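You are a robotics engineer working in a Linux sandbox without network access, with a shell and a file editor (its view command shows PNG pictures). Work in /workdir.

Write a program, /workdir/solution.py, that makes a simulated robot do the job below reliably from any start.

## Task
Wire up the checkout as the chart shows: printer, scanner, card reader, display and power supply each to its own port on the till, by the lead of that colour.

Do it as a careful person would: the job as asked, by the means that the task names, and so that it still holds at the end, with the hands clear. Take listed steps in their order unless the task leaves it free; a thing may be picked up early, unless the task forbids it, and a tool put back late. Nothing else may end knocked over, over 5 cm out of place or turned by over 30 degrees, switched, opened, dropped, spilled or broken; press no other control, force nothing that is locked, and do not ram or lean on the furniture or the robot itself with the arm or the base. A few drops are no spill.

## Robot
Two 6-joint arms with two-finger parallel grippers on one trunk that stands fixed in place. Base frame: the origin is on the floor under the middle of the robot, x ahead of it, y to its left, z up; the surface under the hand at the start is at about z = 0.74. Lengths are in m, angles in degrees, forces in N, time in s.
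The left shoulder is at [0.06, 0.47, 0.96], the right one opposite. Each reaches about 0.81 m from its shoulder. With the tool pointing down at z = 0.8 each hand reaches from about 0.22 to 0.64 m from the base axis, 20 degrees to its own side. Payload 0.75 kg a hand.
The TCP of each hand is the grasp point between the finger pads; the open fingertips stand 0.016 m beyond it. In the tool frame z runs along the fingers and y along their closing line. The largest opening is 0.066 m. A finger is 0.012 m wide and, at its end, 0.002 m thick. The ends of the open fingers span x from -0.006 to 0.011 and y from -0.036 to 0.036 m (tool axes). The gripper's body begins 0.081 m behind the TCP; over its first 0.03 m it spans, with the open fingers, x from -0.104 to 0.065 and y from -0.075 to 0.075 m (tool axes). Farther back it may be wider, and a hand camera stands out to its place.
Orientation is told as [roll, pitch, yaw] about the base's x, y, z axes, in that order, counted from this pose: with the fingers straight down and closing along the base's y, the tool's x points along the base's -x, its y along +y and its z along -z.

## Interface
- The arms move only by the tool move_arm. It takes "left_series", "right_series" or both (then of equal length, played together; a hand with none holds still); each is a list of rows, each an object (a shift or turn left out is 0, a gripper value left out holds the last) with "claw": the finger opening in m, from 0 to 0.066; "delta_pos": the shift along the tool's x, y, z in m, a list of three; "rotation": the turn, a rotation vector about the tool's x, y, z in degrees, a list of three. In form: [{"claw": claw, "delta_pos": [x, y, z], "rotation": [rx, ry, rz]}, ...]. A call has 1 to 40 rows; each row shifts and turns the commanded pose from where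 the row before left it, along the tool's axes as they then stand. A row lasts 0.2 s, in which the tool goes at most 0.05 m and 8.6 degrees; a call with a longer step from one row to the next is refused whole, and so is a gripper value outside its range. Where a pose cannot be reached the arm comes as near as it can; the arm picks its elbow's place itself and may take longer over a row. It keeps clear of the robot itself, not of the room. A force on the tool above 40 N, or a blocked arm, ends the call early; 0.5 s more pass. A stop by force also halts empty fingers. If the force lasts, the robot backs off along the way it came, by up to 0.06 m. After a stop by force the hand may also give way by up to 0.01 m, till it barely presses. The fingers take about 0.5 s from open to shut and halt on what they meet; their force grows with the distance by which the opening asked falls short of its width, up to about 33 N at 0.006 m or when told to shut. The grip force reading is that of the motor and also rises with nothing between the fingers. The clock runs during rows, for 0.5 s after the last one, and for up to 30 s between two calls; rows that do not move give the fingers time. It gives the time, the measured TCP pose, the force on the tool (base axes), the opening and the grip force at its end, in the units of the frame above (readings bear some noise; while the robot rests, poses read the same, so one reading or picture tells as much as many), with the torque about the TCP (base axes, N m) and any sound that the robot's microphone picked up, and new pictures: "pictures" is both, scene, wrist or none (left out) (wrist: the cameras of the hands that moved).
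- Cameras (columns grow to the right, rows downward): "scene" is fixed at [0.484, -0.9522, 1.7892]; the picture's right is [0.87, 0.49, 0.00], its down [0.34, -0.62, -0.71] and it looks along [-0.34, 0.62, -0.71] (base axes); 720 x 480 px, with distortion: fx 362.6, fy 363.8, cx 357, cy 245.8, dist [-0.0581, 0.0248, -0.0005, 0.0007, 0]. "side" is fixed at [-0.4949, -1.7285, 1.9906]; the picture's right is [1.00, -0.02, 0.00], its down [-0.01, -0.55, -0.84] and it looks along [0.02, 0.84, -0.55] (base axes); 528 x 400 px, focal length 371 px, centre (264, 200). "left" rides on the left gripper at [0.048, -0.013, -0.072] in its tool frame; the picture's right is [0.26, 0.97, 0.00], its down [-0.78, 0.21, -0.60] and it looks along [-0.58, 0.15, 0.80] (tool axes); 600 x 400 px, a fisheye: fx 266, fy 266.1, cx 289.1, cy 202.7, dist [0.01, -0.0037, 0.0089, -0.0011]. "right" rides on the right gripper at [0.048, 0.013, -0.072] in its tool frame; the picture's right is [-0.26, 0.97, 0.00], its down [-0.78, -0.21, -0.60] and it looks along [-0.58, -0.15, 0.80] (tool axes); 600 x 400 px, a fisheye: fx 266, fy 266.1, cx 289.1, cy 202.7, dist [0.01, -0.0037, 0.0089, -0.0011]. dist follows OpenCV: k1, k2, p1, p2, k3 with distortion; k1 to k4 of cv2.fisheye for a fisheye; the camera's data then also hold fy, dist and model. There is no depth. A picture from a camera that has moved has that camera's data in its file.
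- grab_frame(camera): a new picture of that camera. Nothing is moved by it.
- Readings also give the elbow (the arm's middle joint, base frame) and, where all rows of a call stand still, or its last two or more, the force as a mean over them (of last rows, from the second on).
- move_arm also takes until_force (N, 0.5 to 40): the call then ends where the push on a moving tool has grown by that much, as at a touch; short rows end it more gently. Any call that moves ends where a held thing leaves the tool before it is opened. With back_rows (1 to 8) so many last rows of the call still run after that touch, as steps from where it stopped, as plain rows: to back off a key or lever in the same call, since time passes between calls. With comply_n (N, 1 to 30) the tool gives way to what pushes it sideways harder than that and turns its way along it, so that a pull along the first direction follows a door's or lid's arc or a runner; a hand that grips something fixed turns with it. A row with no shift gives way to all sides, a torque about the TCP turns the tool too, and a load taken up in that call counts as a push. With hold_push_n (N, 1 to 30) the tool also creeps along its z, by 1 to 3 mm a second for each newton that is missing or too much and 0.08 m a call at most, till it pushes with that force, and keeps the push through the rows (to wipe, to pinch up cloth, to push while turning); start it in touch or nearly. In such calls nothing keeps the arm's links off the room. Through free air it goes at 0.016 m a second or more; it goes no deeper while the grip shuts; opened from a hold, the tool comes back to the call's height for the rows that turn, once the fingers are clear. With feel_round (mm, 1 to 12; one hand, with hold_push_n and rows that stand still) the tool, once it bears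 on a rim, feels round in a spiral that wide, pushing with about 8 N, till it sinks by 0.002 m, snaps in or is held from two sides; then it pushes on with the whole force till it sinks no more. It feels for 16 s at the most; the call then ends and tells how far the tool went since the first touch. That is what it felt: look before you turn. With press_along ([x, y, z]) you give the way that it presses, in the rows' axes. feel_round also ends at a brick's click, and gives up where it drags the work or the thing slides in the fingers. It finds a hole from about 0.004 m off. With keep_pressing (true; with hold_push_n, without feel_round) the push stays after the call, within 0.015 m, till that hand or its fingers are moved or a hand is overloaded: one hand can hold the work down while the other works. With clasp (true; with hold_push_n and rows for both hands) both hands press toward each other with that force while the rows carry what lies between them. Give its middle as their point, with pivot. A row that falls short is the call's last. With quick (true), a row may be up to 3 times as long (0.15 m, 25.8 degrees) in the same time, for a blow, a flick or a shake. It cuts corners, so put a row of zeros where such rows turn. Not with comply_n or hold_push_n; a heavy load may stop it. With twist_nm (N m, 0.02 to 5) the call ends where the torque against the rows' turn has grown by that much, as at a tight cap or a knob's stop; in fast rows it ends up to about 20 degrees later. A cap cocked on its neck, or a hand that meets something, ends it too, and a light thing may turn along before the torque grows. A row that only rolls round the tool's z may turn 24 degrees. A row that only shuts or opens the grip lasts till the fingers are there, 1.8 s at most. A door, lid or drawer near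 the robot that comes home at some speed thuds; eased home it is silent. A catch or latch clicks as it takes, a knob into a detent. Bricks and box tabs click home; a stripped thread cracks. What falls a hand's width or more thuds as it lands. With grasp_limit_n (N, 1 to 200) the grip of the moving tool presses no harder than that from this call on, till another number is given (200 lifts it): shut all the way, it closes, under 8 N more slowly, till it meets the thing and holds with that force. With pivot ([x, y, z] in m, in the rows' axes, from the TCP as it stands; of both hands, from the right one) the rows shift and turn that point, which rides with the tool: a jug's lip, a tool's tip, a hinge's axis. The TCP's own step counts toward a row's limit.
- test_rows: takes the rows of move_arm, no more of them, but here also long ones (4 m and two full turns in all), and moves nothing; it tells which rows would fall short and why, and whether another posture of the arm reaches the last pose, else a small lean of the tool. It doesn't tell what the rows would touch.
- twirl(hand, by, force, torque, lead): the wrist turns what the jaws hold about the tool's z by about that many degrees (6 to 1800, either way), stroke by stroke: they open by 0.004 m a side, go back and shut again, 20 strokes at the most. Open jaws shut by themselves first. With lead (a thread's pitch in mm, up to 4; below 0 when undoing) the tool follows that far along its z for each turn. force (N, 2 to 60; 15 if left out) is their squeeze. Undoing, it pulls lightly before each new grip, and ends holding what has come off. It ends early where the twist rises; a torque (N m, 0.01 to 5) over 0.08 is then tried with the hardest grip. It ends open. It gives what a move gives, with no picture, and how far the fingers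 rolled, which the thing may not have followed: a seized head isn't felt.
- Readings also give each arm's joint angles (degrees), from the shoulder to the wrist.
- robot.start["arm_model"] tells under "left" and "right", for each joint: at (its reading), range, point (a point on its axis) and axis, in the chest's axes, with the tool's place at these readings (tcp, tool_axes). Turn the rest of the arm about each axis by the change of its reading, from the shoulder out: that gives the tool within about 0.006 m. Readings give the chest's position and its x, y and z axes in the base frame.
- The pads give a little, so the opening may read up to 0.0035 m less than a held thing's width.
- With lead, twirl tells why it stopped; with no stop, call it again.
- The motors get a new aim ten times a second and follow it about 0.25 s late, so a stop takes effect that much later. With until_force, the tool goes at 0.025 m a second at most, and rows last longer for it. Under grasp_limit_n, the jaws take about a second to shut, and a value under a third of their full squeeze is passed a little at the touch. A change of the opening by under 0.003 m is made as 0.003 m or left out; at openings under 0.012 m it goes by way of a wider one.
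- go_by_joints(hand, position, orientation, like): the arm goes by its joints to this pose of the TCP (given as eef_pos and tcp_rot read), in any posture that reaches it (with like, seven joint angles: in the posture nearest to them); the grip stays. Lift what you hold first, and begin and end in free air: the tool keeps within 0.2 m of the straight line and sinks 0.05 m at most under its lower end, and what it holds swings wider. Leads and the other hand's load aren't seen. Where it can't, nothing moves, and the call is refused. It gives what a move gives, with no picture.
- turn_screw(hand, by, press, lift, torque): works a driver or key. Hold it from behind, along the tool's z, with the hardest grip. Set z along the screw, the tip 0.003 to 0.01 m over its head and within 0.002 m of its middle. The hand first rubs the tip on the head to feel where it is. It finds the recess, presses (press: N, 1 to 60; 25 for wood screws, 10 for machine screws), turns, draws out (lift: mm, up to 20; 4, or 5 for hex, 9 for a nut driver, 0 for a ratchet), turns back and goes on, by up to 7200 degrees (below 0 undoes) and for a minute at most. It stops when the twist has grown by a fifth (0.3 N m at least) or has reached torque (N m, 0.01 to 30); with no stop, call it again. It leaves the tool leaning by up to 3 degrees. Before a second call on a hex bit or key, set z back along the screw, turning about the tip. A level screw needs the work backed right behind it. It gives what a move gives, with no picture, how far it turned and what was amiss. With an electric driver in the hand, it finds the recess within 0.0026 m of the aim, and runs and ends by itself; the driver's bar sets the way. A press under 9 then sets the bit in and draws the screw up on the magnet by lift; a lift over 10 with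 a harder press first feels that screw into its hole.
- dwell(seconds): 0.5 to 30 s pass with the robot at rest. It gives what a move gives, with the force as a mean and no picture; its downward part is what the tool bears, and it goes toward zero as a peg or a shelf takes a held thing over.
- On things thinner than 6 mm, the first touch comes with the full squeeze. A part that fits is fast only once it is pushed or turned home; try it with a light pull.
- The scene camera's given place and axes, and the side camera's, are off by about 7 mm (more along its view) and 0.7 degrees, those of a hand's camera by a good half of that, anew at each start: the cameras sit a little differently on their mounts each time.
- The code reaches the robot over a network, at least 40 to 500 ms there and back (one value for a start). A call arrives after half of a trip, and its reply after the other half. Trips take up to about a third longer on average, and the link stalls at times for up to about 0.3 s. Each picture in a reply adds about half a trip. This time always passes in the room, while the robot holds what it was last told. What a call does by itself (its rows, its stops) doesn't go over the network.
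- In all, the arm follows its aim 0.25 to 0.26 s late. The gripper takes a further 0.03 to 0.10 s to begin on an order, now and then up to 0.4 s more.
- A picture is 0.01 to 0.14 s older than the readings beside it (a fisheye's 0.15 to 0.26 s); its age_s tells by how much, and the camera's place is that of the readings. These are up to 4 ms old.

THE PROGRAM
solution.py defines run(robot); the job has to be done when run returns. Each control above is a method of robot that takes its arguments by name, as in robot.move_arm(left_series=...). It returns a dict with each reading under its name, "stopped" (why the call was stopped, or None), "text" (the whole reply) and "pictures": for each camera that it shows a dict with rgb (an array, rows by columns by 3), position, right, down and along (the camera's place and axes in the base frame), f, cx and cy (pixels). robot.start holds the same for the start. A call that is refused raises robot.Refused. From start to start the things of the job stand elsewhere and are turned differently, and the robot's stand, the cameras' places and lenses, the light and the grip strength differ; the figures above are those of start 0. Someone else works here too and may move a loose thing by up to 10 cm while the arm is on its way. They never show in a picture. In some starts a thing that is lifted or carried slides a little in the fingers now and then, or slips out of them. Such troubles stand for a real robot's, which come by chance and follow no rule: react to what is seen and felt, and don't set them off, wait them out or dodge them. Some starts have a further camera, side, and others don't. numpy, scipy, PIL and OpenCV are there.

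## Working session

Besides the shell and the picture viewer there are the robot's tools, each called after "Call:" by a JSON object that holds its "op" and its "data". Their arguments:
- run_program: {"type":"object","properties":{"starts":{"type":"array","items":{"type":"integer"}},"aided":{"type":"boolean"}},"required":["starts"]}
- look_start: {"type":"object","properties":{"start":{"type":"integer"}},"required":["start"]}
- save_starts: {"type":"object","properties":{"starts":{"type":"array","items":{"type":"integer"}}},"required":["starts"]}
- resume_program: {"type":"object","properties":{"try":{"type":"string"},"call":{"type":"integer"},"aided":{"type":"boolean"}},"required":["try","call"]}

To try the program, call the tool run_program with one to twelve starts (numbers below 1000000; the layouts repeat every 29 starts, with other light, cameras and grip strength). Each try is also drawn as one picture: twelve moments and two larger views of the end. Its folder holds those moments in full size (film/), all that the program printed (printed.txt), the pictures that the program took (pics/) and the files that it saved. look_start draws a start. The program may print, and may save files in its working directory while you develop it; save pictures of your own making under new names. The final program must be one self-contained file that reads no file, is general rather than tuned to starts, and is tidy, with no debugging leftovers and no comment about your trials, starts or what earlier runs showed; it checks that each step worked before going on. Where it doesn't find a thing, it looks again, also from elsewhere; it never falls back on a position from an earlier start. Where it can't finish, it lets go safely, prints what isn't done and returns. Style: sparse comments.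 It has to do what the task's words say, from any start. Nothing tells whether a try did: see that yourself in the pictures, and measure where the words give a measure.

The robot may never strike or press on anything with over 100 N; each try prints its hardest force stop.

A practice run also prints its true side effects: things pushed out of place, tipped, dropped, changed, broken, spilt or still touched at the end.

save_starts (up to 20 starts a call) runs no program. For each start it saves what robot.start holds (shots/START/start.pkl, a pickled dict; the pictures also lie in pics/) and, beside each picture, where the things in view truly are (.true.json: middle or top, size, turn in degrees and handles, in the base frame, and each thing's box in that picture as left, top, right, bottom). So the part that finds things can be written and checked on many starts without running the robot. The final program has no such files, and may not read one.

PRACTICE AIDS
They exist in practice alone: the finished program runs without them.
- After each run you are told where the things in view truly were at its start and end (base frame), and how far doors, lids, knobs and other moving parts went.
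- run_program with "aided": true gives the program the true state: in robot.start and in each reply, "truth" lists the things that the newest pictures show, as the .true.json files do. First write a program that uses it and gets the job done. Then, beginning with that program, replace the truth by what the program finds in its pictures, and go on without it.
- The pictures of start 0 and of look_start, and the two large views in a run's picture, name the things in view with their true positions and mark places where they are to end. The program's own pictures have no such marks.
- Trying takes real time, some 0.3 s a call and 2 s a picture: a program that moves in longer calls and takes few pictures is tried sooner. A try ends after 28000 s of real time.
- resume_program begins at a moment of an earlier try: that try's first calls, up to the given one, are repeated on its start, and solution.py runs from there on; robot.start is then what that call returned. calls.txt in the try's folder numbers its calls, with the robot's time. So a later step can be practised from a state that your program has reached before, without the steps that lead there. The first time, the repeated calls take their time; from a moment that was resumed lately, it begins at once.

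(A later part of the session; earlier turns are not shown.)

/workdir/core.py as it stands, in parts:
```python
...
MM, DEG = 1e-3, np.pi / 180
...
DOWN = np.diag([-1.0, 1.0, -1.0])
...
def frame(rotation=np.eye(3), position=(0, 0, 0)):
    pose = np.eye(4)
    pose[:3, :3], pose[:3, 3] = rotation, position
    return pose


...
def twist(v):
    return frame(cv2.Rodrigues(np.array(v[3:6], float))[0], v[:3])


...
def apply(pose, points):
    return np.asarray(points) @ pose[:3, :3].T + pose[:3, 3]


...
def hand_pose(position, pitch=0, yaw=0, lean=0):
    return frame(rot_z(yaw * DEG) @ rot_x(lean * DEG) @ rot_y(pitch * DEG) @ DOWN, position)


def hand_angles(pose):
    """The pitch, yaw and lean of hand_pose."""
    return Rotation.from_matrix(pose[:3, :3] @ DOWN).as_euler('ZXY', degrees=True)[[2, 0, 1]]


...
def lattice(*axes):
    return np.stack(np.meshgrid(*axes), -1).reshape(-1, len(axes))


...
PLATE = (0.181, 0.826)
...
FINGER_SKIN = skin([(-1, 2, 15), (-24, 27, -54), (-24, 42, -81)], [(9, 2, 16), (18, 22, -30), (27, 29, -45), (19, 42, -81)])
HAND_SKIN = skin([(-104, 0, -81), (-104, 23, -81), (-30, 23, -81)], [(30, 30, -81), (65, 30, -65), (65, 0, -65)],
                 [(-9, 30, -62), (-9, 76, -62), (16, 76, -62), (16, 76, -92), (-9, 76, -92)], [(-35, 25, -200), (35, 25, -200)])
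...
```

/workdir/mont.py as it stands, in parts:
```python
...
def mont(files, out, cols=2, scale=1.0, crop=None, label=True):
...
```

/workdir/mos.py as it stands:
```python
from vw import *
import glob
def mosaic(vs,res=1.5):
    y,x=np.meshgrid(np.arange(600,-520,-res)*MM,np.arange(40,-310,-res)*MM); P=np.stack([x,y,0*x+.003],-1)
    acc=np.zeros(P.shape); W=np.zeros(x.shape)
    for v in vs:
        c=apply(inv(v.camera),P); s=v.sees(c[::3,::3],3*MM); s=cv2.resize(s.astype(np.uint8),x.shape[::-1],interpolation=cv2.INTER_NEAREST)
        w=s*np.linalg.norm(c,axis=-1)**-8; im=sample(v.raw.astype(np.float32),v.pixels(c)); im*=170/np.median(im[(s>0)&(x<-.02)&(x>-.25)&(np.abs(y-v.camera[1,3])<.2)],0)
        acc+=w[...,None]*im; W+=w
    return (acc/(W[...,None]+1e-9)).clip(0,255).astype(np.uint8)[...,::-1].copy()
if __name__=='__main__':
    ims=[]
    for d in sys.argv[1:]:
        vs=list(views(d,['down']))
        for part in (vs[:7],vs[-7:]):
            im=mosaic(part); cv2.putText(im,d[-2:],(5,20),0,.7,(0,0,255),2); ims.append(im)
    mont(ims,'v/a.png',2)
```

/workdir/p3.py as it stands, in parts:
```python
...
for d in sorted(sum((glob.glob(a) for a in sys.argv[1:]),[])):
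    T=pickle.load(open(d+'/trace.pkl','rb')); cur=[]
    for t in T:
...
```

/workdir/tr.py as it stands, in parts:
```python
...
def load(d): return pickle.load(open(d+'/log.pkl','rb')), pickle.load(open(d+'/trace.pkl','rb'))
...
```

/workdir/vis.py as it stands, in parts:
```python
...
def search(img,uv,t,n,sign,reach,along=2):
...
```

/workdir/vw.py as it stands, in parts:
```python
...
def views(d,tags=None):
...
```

```bash
cd /workdir && cat > bd1.py <<'EOF'
from core import *
import pickle,re
np.set_printoptions(precision=0,suppress=True,linewidth=200)
B=pickle.load(open('runs/019_start99/body.pkl','rb'))
zs=np.arange(0.93,0.749,-0.005)
D=[]
for name,claw,x,y,pitch,yaw,lean,t in B:
    m=re.search(r'\(row (\d+): ([^;]*); short by ([\d.]+)',t)
    if m and 'body' not in m.group(2): continue
    first=int(m.group(1))-2 if m else None
    if first is not None and first<1: continue
    D.append((claw,x,y,pitch,yaw,lean,first,float(m.group(3)) if m else 0,name))
def gap(pose,opening):
    half=np.vstack([FINGER_SKIN+[0,opening/2,0],HAND_SKIN]); loc=np.vstack([half,half*[1,-1,1]])
    g=(apply(pose,loc)[:,::2]-PLATE).max(1); return g.min(),loc[g.argmin()],apply(pose,loc[g.argmin()])
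if __name__=='__main__':
    hit=[];free=[]
    for claw,x,y,pitch,yaw,lean,first,short,name in D:
        if first is None: free.append(min(gap(hand_pose((x,y,z),pitch,yaw,lean),claw)[0] for z in zs))
        else:
            g,loc,p=gap(hand_pose((x,y,zs[first]),pitch,yaw,lean),claw); hit.append((g*1e3,*loc*1e3,*p*1e3,claw*1e3,short*1e3))
    hit=np.array(hit); print(len(hit),len(free)); print('free',np.sort(free)[:30]*1e3)
    print('hit',np.percentile(hit[:,0],[0,5,25,50,75,95,100]))
    print(hit[np.argsort(-hit[:,0])][:25]); print(hit[np.argsort(hit[:,0])][:15])
EOF
python bd1.py
```

```text
387 213
free [-20. -15. -14.  -8.  -7.  -7.  -7.  -7.  -7.  -5.  -5.  -4.  -4.  -4.  -4.  -3.  -3.  -3.  -3.  -3.  -2.  -2.  -2.  -2.  -2.  -1.  -1.  -1.  -1.  -1.]
hit [-22.  -9.  -3.   1.   5.  28.  71.]
[[  71.    9.  -23.   16.  201.  475.  897.   42.    5.]
 [  65.    9.   23.   16.  190. -481.  891.   42.    5.]
 [  58.    9.  -23.   16.  203. -456.  884.   42.    6.]
 [  51.    9.  -23.   16.  202.  483.  877.   42.    3.]
 [  51.    9.  -23.   16.  174. -485.  877.   42.    7.]
 [  51.    9.   23.   16.  196.  455.  877.   42.    6.]
 [  50.    9.  -23.   16.  203.  434.  876.   42.    4.]
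 [  49.    9.    8.   16.  176. -436.  875.   12.    7.]
 [  48.    9.  -23.   16.  197. -437.  874.   42.    8.]
 [  48.    9.  -23.   16.  195.  405.  874.   42.    4.]
 [  47.   -1.   -8.   15.  177.  381.  873.   12.    6.]
 [  47.   -1.   23.   15.  166. -406.  873.   42.    5.]
 [  47.   -1.   23.   15.  178.  479.  873.   42.    5.]
 [  44.    9.   23.   16.  197. -493.  870.   42.    4.]
 [  43.   -1.    8.   15.  177. -448.  869.   12.    7.]
 [  42. -104.  -23.  -81.  183.  517.  868.   42.    6.]
 [  35.    9.   23.   16.  192. -412.  861.   42.    5.]
 [  33.   -1.  -23.   15.  202. -377.  859.   42.    4.]
 [  30.   -1.  -23.   15.  179.  449.  856.   42.    6.]
 [  28.   -1.   23.   15.  197. -484.  854.   42.    4.]
 [  28.   16.  -39.  -21.  205.  450.  854.   42.    6.]
 [  27.  -24.  -51.  -59.  208. -433.  851.   42.    7.]
 [  26.    9.   -8.   16.  189. -427.  852.   12.    4.]
 [  24.    9.   -8.   16.  193.  435.  850.   12.    7.]
 [  23.   -6.  -28.    1.  204.  516.  849.   42.    4.]]
[[ -22.   65.  -30.  -65.  159. -164.  790.   42.    5.]
 [ -17.   65.   30.  -65.  164.  402.  805.   42.    6.]
 [ -15.   65.   30.  -65.  166.   36.  807.   12.    7.]
 [ -14.   65.   30.  -65.  161.  181.  812.   12.    7.]
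 [ -12.   65.  -12.  -65.  166. -273.  814.   42.    5.]
 [ -11. -104.   23.  -81.  160.  -20.  815.   12.    7.]
 [ -11. -104.   23.  -81.  157.  230.  815.   12.    6.]
 [ -11.   65.   30.  -65.  165. -306.  815.   12.    7.]
 [ -11.   65.   30.  -65.  160.  164.  815.   12.    3.]
 [ -11.   65.  -30.  -65.  167.   27.  815.   42.    6.]
 [ -11.   65.  -30.  -65.  160. -198.  815.   42.    6.]
 [ -10. -104.   23.  -81.  171.  261.  815.   12.    6.]
 [ -10.   65.   30.  -65.  150.  -46.  816.   42.    5.]
 [ -10.   16.   76.  -62.  155.  188.  816.   42.    8.]
 [ -10.   -4.   76.  -62.  171.  334.  815.   42.    9.]]
```

```bash
cd /workdir && cat > bd2.py <<'EOF'
from bd1 import *
import glob
def commands(d):
    L=pickle.load(open(d+'/log.pkl','rb')); cmd={}
    for i,(n,k,o) in enumerate(L[1:],1):
        if n=='go_by_joints':
            cmd[k['hand']]=frame(Rotation.from_euler('xyz',k['orientation'],degrees=True).as_matrix()@DOWN,k['position'])
        elif n=='move_arm':
            name='left' if 'left_series' in k else 'right'
            if cmd.get(name) is not None:
                for j,r in enumerate(k[name+'_series']):
                    cmd[name]=cmd[name]@twist(np.r_[r.get('delta_pos',[0,0,0]),np.array(r.get('rotation',[0,0,0]))*DEG])
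                    yield i,j,name,cmd[name],o
            if o['stopped'] or 'out of reach' in o['text']: cmd[name]=None
if __name__=='__main__':
  for d in sorted(glob.glob('runs/018*')):
    G=[]
    for i,j,name,c,o in commands(d):
        g,loc,p=gap(c,o[name+'_opening']); G.append((g*1e3,i))
        if 'body' in o['text'] and g<.03: print('  ',d[-3:],i,j+1,c[:3,3]*1e3,hand_angles(c),round(g*1e3),loc*1e3,p*1e3)
    print(d[-3:],np.array(sorted(G)[:6]).T)
EOF
python bd2.py
```

```text
100 [[ 25.  25.  27.  29.  32.  32.]
 [258. 258. 258. 258. 305. 305.]]
101 [[ 19.  19.  28.  28.  28.  28.]
 [283. 283. 283. 284. 287. 287.]]
102 [[  7.   7.  10.  11.  13.  13.]
 [257. 257. 257. 259. 257. 258.]]
103 [[  7.   7.   9.   9.  12.  12.]
 [103. 103. 103. 104. 280. 280.]]
   111 74 32 [239. 491. 787.] [  -5. -101.   -0.] 21 [ 16. -76. -62.] [169. 527. 847.]
   111 74 33 [234. 485. 778.] [  -6. -101.   -0.] 13 [ 16. -76. -62.] [164. 521. 839.]
   111 74 34 [229. 479. 769.] [  -6. -101.   -0.] 4 [ 16. -76. -62.] [159. 516. 830.]
   111 74 35 [229. 479. 769.] [  -6. -101.   -0.] 4 [ 16. -76. -62.] [159. 516. 830.]
   111 74 36 [230. 480. 770.] [  -6. -101.    0.] 5 [ 16. -76. -62.] [160. 516. 831.]
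111 [[  4.   4.   4.   4.   4.   4.]
 [ 74.  74. 578. 578. 578. 578.]]
t93 [[ 25.  27.  27.  29.  30.  34.]
 [283. 283. 283. 284. 283. 283.]]
t94 [[  2.   2.   3.   3.  10.  10.]
 [ 74.  74.  74.  75. 258. 258.]]
t95 [[ 16.  16.  16.  16.  16.  16.]
 [621. 621. 625. 623. 624. 623.]]
t96 [[  8.   8.   9.  10.  12.  12.]
 [287. 287. 287. 289. 287. 288.]]
t97 [[12. 12. 14. 14. 18. 23.]
 [74. 74. 74. 75. 74. 76.]]
t98 [[ 17.  18.  18.  19.  20.  20.]
 [257. 257. 257. 258. 257.  74.]]
   t99 301 1 [ 223. -132.  783.] [13. 95. 15.] 7 [-19.  43. -40.] [ 188. -107.  827.]
   t99 301 2 [ 223. -132.  783.] [13. 95. 15.] 7 [-19.  43. -40.] [ 188. -107.  827.]
   t99 301 3 [ 225. -128.  789.] [12. 95. 15.] 9 [-19.  43. -40.] [ 190. -104.  835.]
   t99 318 1 [ 221. -132.  782.] [ 1. 98. 14.] 12 [-19.  35. -40.] [ 193. -115.  829.]
   t99 318 2 [ 221. -132.  782.] [ 1. 98. 14.] 12 [-19.  35. -40.] [ 193. -115.  829.]
   t99 318 3 [ 223. -128.  788.] [ 0. 98. 13.] 15 [-19.  35. -40.] [ 196. -112.  835.]
t99 [[  1.   1.   4.   4.   5.   5.]
 [339. 339. 339. 340. 439. 439.]]
```

```bash
cd /workdir && cat > bd3.py <<'EOF'
from bd1 import *
def pts(pose,opening):
    half=np.vstack([FINGER_SKIN+[0,opening/2,0],HAND_SKIN]); loc=np.vstack([half,half*[1,-1,1]]); p=apply(pose,loc); p[:,1]=np.abs(p[:,1]); return p
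H=[];F=[]
for claw,x,y,pitch,yaw,lean,first,short,name in D:
    if first is not None:
        p=pts(hand_pose((x,y,zs[first]),pitch,yaw,lean),claw)
        if (p[:,::2]-PLATE).max(1).min()>.007: H.append(p)
    for z in zs[:first][::-1][:12:3]: F.append(pts(hand_pose((x,y,z),pitch,yaw,lean),claw))
H=np.array(H);F=np.array(F); print(len(H),len(F))
def g(P,fx,hw,top): return np.maximum(np.maximum(P[...,0]-fx,np.abs(P[...,1]-.47)-hw),P[...,2]-top).min(1)
R=[]
for fx,hw,top in lattice(np.arange(.12,.23,.005),np.arange(.05,.16,.01),np.arange(.84,1.0,.01)):
    R.append(((g(H,fx,hw,top)>.004).sum(),(g(F,fx,hw,top)<0).sum(),fx,hw,top))
R=np.array(R)
np.set_printoptions(precision=3)
for m in (0,2,4,6,8,10,14,18):
    r=R[R[:,0]<=m]
    if len(r): print(r[r[:,1].argmin()])
fx,hw,top=.2,.1,.87
for p in H[g(H,fx,hw,top)>.004]: print(p[(p[:,::2]-PLATE).max(1).argmin()],(p[:,::2]-PLATE).max(1).min(), p[np.linalg.norm(p[:,:2]-[.06,.47],axis=1).argmin()])
EOF
python bd3.py
```

```text
65 2375
[ 14.    441.      0.175   0.14    0.92 ]
[ 18.   255.     0.17   0.13   0.9 ]
[0.176 0.196 0.833] 0.007284338746037067 [0.149 0.261 0.927]
[0.148 0.309 0.834] 0.007500173543304567 [0.129 0.429 0.905]
[0.201 0.475 0.897] 0.07106784996068227 [0.104 0.473 0.98 ]
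[0.196 0.455 0.877] 0.05050792872093479 [0.138 0.491 0.984]
[0.17  0.081 0.834] 0.008151893897993978 [0.14  0.093 0.925]
[0.158 0.19  0.833] 0.007006241094970833 [0.127 0.294 0.944]
[0.202 0.483 0.877] 0.05144253976853286 [0.134 0.483 0.985]
[0.17  0.053 0.834] 0.0078273770818168 [0.142 0.129 0.967]
[0.167 0.212 0.836] 0.009914224248165349 [0.176 0.263 0.926]
[0.153 0.146 0.834] 0.007719730775243017 [0.171 0.213 0.916]
[0.168 0.336 0.834] 0.008396932728846562 [0.108 0.355 0.904]
[0.203 0.434 0.876] 0.04980267255674886 [0.131 0.428 0.98 ]
[0.203 0.456 0.884] 0.05765122828009617 [0.108 0.483 0.962]
[0.19  0.481 0.891] 0.06523330827248885 [0.121 0.436 0.988]
[0.174 0.485 0.877] 0.05119434029344849 [0.115 0.461 0.953]
[0.151 0.023 0.834] 0.008206051928249303 [0.214 0.115 0.99 ]
[0.173 0.283 0.833] 0.007287917098115937 [0.191 0.343 0.904]
[0.162 0.059 0.834] 0.007604792214051859 [0.202 0.139 0.953]
[0.172 0.319 0.835] 0.008540669828451475 [0.164 0.352 0.923]
[0.195 0.338 0.843] 0.017311029753726448 [0.125 0.415 0.9  ]
[0.162 0.086 0.834] 0.008117456047581073 [0.128 0.132 0.935]
[0.17  0.312 0.834] 0.007838009789520761 [0.152 0.357 0.933]
[0.197 0.437 0.874] 0.048484349038288466 [0.127 0.467 0.975]
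[0.166 0.332 0.835] 0.009413786863335272 [0.177 0.384 0.914]
[0.178 0.132 0.833] 0.007363233234286892 [0.125 0.234 0.94 ]
[0.178 0.034 0.833] 0.007338678500271256 [0.159 0.158 0.899]
[0.17  0.068 0.834] 0.007514768432924979 [0.17  0.13  0.931]
[0.172 0.159 0.834] 0.007791046940305635 [0.143 0.235 0.915]
[0.176 0.436 0.875] 0.049270339024039655 [0.159 0.47  1.023]
[0.17  0.177 0.834] 0.008135985103654764 [0.164 0.3   0.919]
```

```bash
cd /workdir && cat >> bd3.py <<'EOF'
print()
H=np.array([p for p in H if (p[:,::2]-PLATE).max(1).min()>.012]); print(len(H))
def cyl(P,r,top): return np.maximum(np.linalg.norm(P[...,:2]-[.06,.47],axis=-1)-r,P[...,2]-top).min(1)
R=[]
for r,top in lattice(np.arange(.05,.16,.005),np.arange(.85,1.1,.02)):
    R.append(((cyl(H,r,top)>.005).sum(),(cyl(F,r,top)<0).sum(),r,top))
R=np.array(R)
for m in (0,2,4,6,8,10,14,18):
    r=R[R[:,0]<=m]
    if len(r): print(r[r[:,1].argmin()])
R=[]
for fx,hw,top in lattice(np.arange(.10,.2,.005),np.arange(.03,.16,.01),np.arange(.84,1.05,.02)):
    R.append(((g(H,fx,hw,top)>.005).sum(),(g(F,fx,hw,top)<0).sum(),fx,hw,top))
R=np.array(R)
for m in (0,2,4,6,8,10,14,18):
    r=R[R[:,0]<=m]
    if len(r): print(r[r[:,1].argmin()])
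EOF
python bd3.py | tail -19
```

```text
[0.17  0.177 0.834] 0.008135985103654764 [0.164 0.3   0.919]

37
[  0.   185.     0.11   0.93]
[  2.    143.      0.105   0.93 ]
[  4.   102.     0.1    0.93]
[ 5.    79.     0.105  0.91 ]
[ 8.   45.    0.11  0.89]
[ 8.   45.    0.11  0.89]
[12.    29.     0.105  0.89 ]
[17.   11.    0.1   0.89]
[  0.    224.      0.165   0.05    1.   ]
[  2.    119.      0.165   0.08    0.9  ]
[  3.    105.      0.165   0.07    0.9  ]
[ 5.   60.    0.16  0.07  0.9 ]
[ 8.   51.    0.16  0.06  0.9 ]
[10.   33.    0.16  0.04  0.9 ]
[10.   33.    0.16  0.04  0.9 ]
[16.    17.     0.155  0.04   0.9  ]
```

```bash
cd /workdir && cat mos2.py | head -40; cat mos4.py; cat lay3.py | head -40; ls shots | wc -l
```

```text
from mos import *
# end mosaics only
ims=[]
for d in sorted(sum((glob.glob(a) for a in sys.argv[1:]),[])):
    L,T=load(d); idx=[t[3] for t in T if t[:2]==('view','down')][-7:]
    im=mosaic([v for v in views(d,['down']) if v.i in idx])[:215,15:695]; cv2.putText(im,d[-2:],(5,20),0,.7,(0,0,255),2); ims.append(im)
mont(ims,'v/a.png',2)
from mos import *
# mosaics of the second survey
ims=[]
for d in sorted(sum((glob.glob(a) for a in sys.argv[1:]),[])):
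    L,T=load(d); first=[t[8] for t in T if t[0]=='plan' and t[1]!=0][0]; last=max([t[8] for t in T if t[0]=='plan' and t[8]<first]+[0])
    idx=[t[3] for t in T if t[:2]==('view','down') and last<t[3]<first][-9:]
    im=mosaic([v for v in views(d,['down']) if v.i in idx])[:215,15:695]; cv2.putText(im,d.split('start')[-1],(5,20),0,.7,(0,0,255),2); ims.append(im)
mont(ims,'v/a.png',2)
import json,numpy as np,glob,pickle
for s in range(29):
    T={}
    for f in glob.glob(f'shots/{s}/pics/*.true.json'):
        j=json.load(open(f)); j=j if isinstance(j,list) else j.get('things',j)
        for t in j:
            if 'plug' in t['name']: T[(t['name'][:3],tuple(np.round(t['centre'][:2],3)))]=t
    print(s,' '.join(f"{k[0]}({k[1][0]*1000-495:.0f},{k[1][1]*1000-40:.0f})" for k in sorted(T)))
29
```

```bash
cd /workdir && cat mos.py; cat > mos5.py <<'EOF'
from mos import *
# first-survey mosaics of all layouts that have logs
seen={}
for d in sorted(glob.glob('runs/01[4-9]*')+glob.glob('runs/02*'))[::-1]:
    s=int(d.split('start')[-1])
    if s%29 not in seen and os.path.exists(d+'/trace.pkl'): seen[s%29]=d
ims=[]
a,b=map(int,sys.argv[1:3])
for l in sorted(seen):
    if not a<=l<=b: continue
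    d=seen[l]; L,T=load(d); idx=[t[3] for t in T if t[:2]==('view','down')][:7]
    row=[t for t in T if t[0]=='cal'][0][1]
    im=mosaic([v for v in views(d,['down']) if v.i in idx])[:215,15:695]; cv2.putText(im,f"L{l} x{row[0,3]*1000:.0f} y{row[1,3]*1000:.0f}",(5,20),0,.6,(0,0,255),2); ims.append(im)
print(sorted(seen))
mont(ims,'v/a.png',2)
EOF
sed -i '1a import os' mos5.py; python mos5.py 0 11
```

```text
from vw import *
import glob
def mosaic(vs,res=1.5):
    y,x=np.meshgrid(np.arange(600,-520,-res)*MM,np.arange(40,-310,-res)*MM); P=np.stack([x,y,0*x+.003],-1)
    acc=np.zeros(P.shape); W=np.zeros(x.shape)
    for v in vs:
        c=apply(inv(v.camera),P); s=v.sees(c[::3,::3],3*MM); s=cv2.resize(s.astype(np.uint8),x.shape[::-1],interpolation=cv2.INTER_NEAREST)
        w=s*np.linalg.norm(c,axis=-1)**-8; im=sample(v.raw.astype(np.float32),v.pixels(c)); im*=170/np.median(im[(s>0)&(x<-.02)&(x>-.25)&(np.abs(y-v.camera[1,3])<.2)],0)
        acc+=w[...,None]*im; W+=w
    return (acc/(W[...,None]+1e-9)).clip(0,255).astype(np.uint8)[...,::-1].copy()
if __name__=='__main__':
    ims=[]
    for d in sys.argv[1:]:
        vs=list(views(d,['down']))
        for part in (vs[:7],vs[-7:]):
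            im=mosaic(part); cv2.putText(im,d[-2:],(5,20),0,.7,(0,0,255),2); ims.append(im)
    mont(ims,'v/a.png',2)
[0, 1, 2, 3, 4, 5, 6, 7, 8, 9, 10, 11, 12, 13, 14, 15, 16, 17, 18, 19, 20, 21, 22, 23, 24, 25, 26, 27, 28]
```

View /workdir/v/a.png

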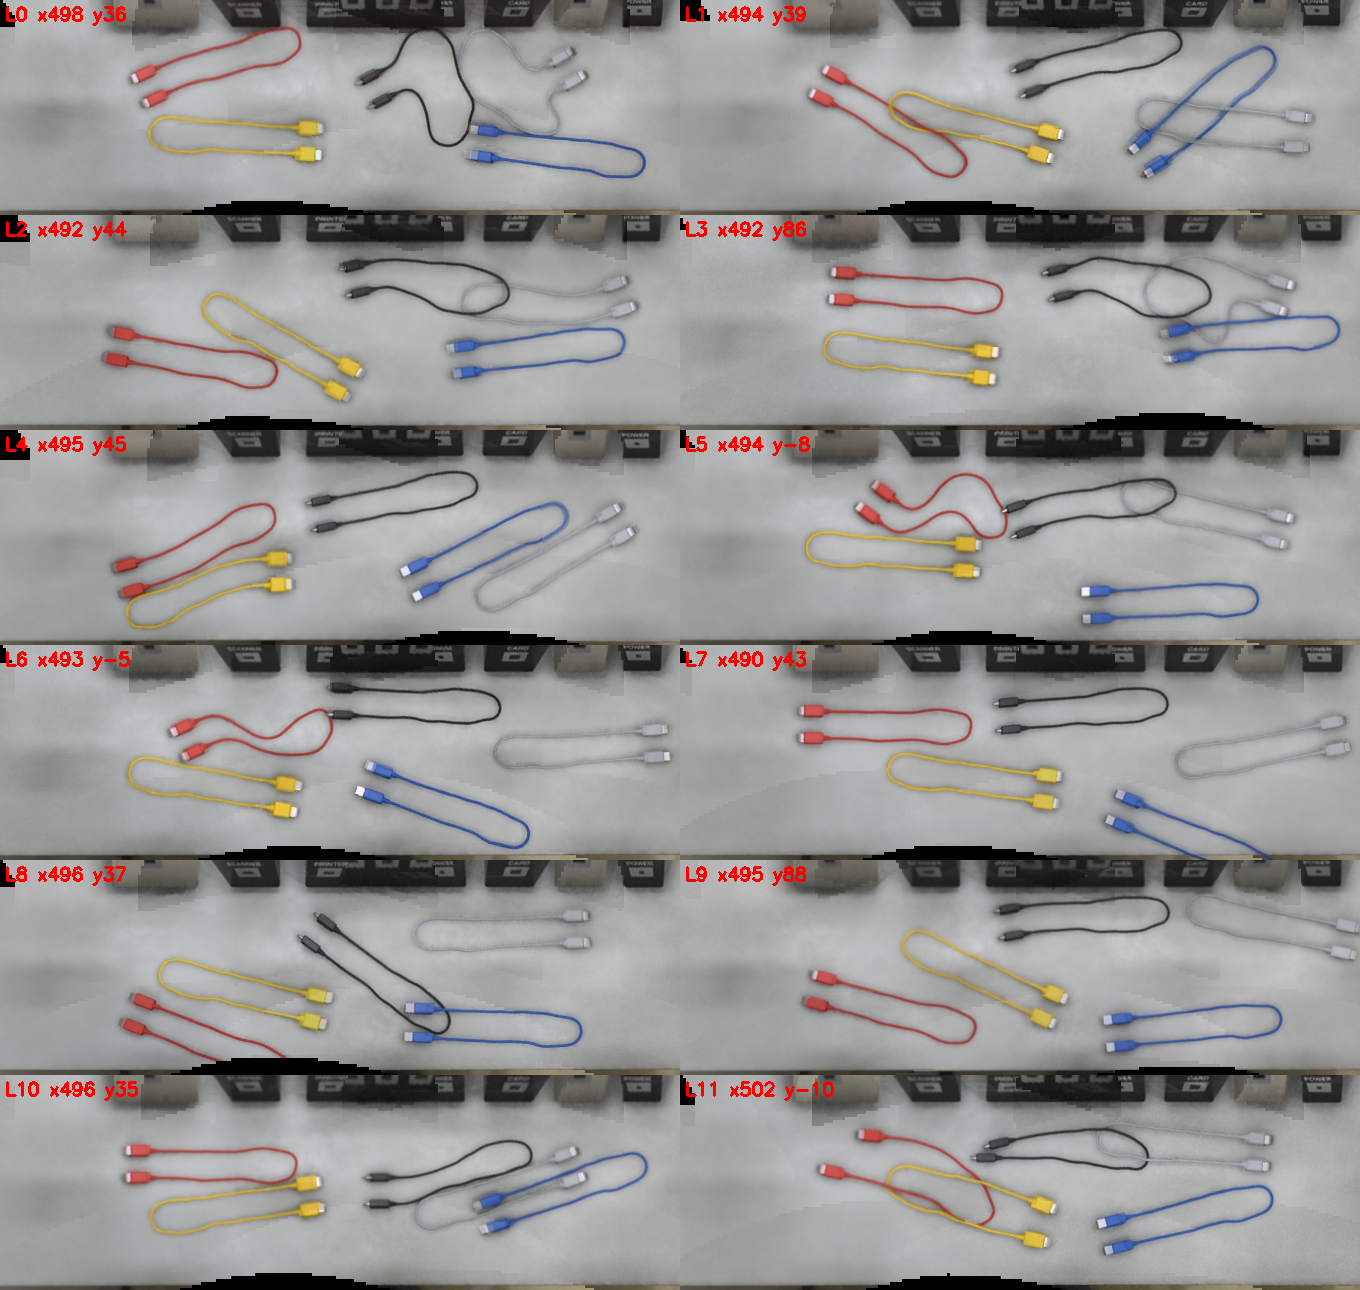

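```bash
cd /workdir && python mos5.py 12 28 >/dev/null; python -c "
import cv2; im=cv2.imread('v/a.png'); cv2.imwrite('v/a.png',cv2.resize(im,None,fx=.8,fy=.8,interpolation=cv2.INTER_AREA))"
```

```text
(no output)
```

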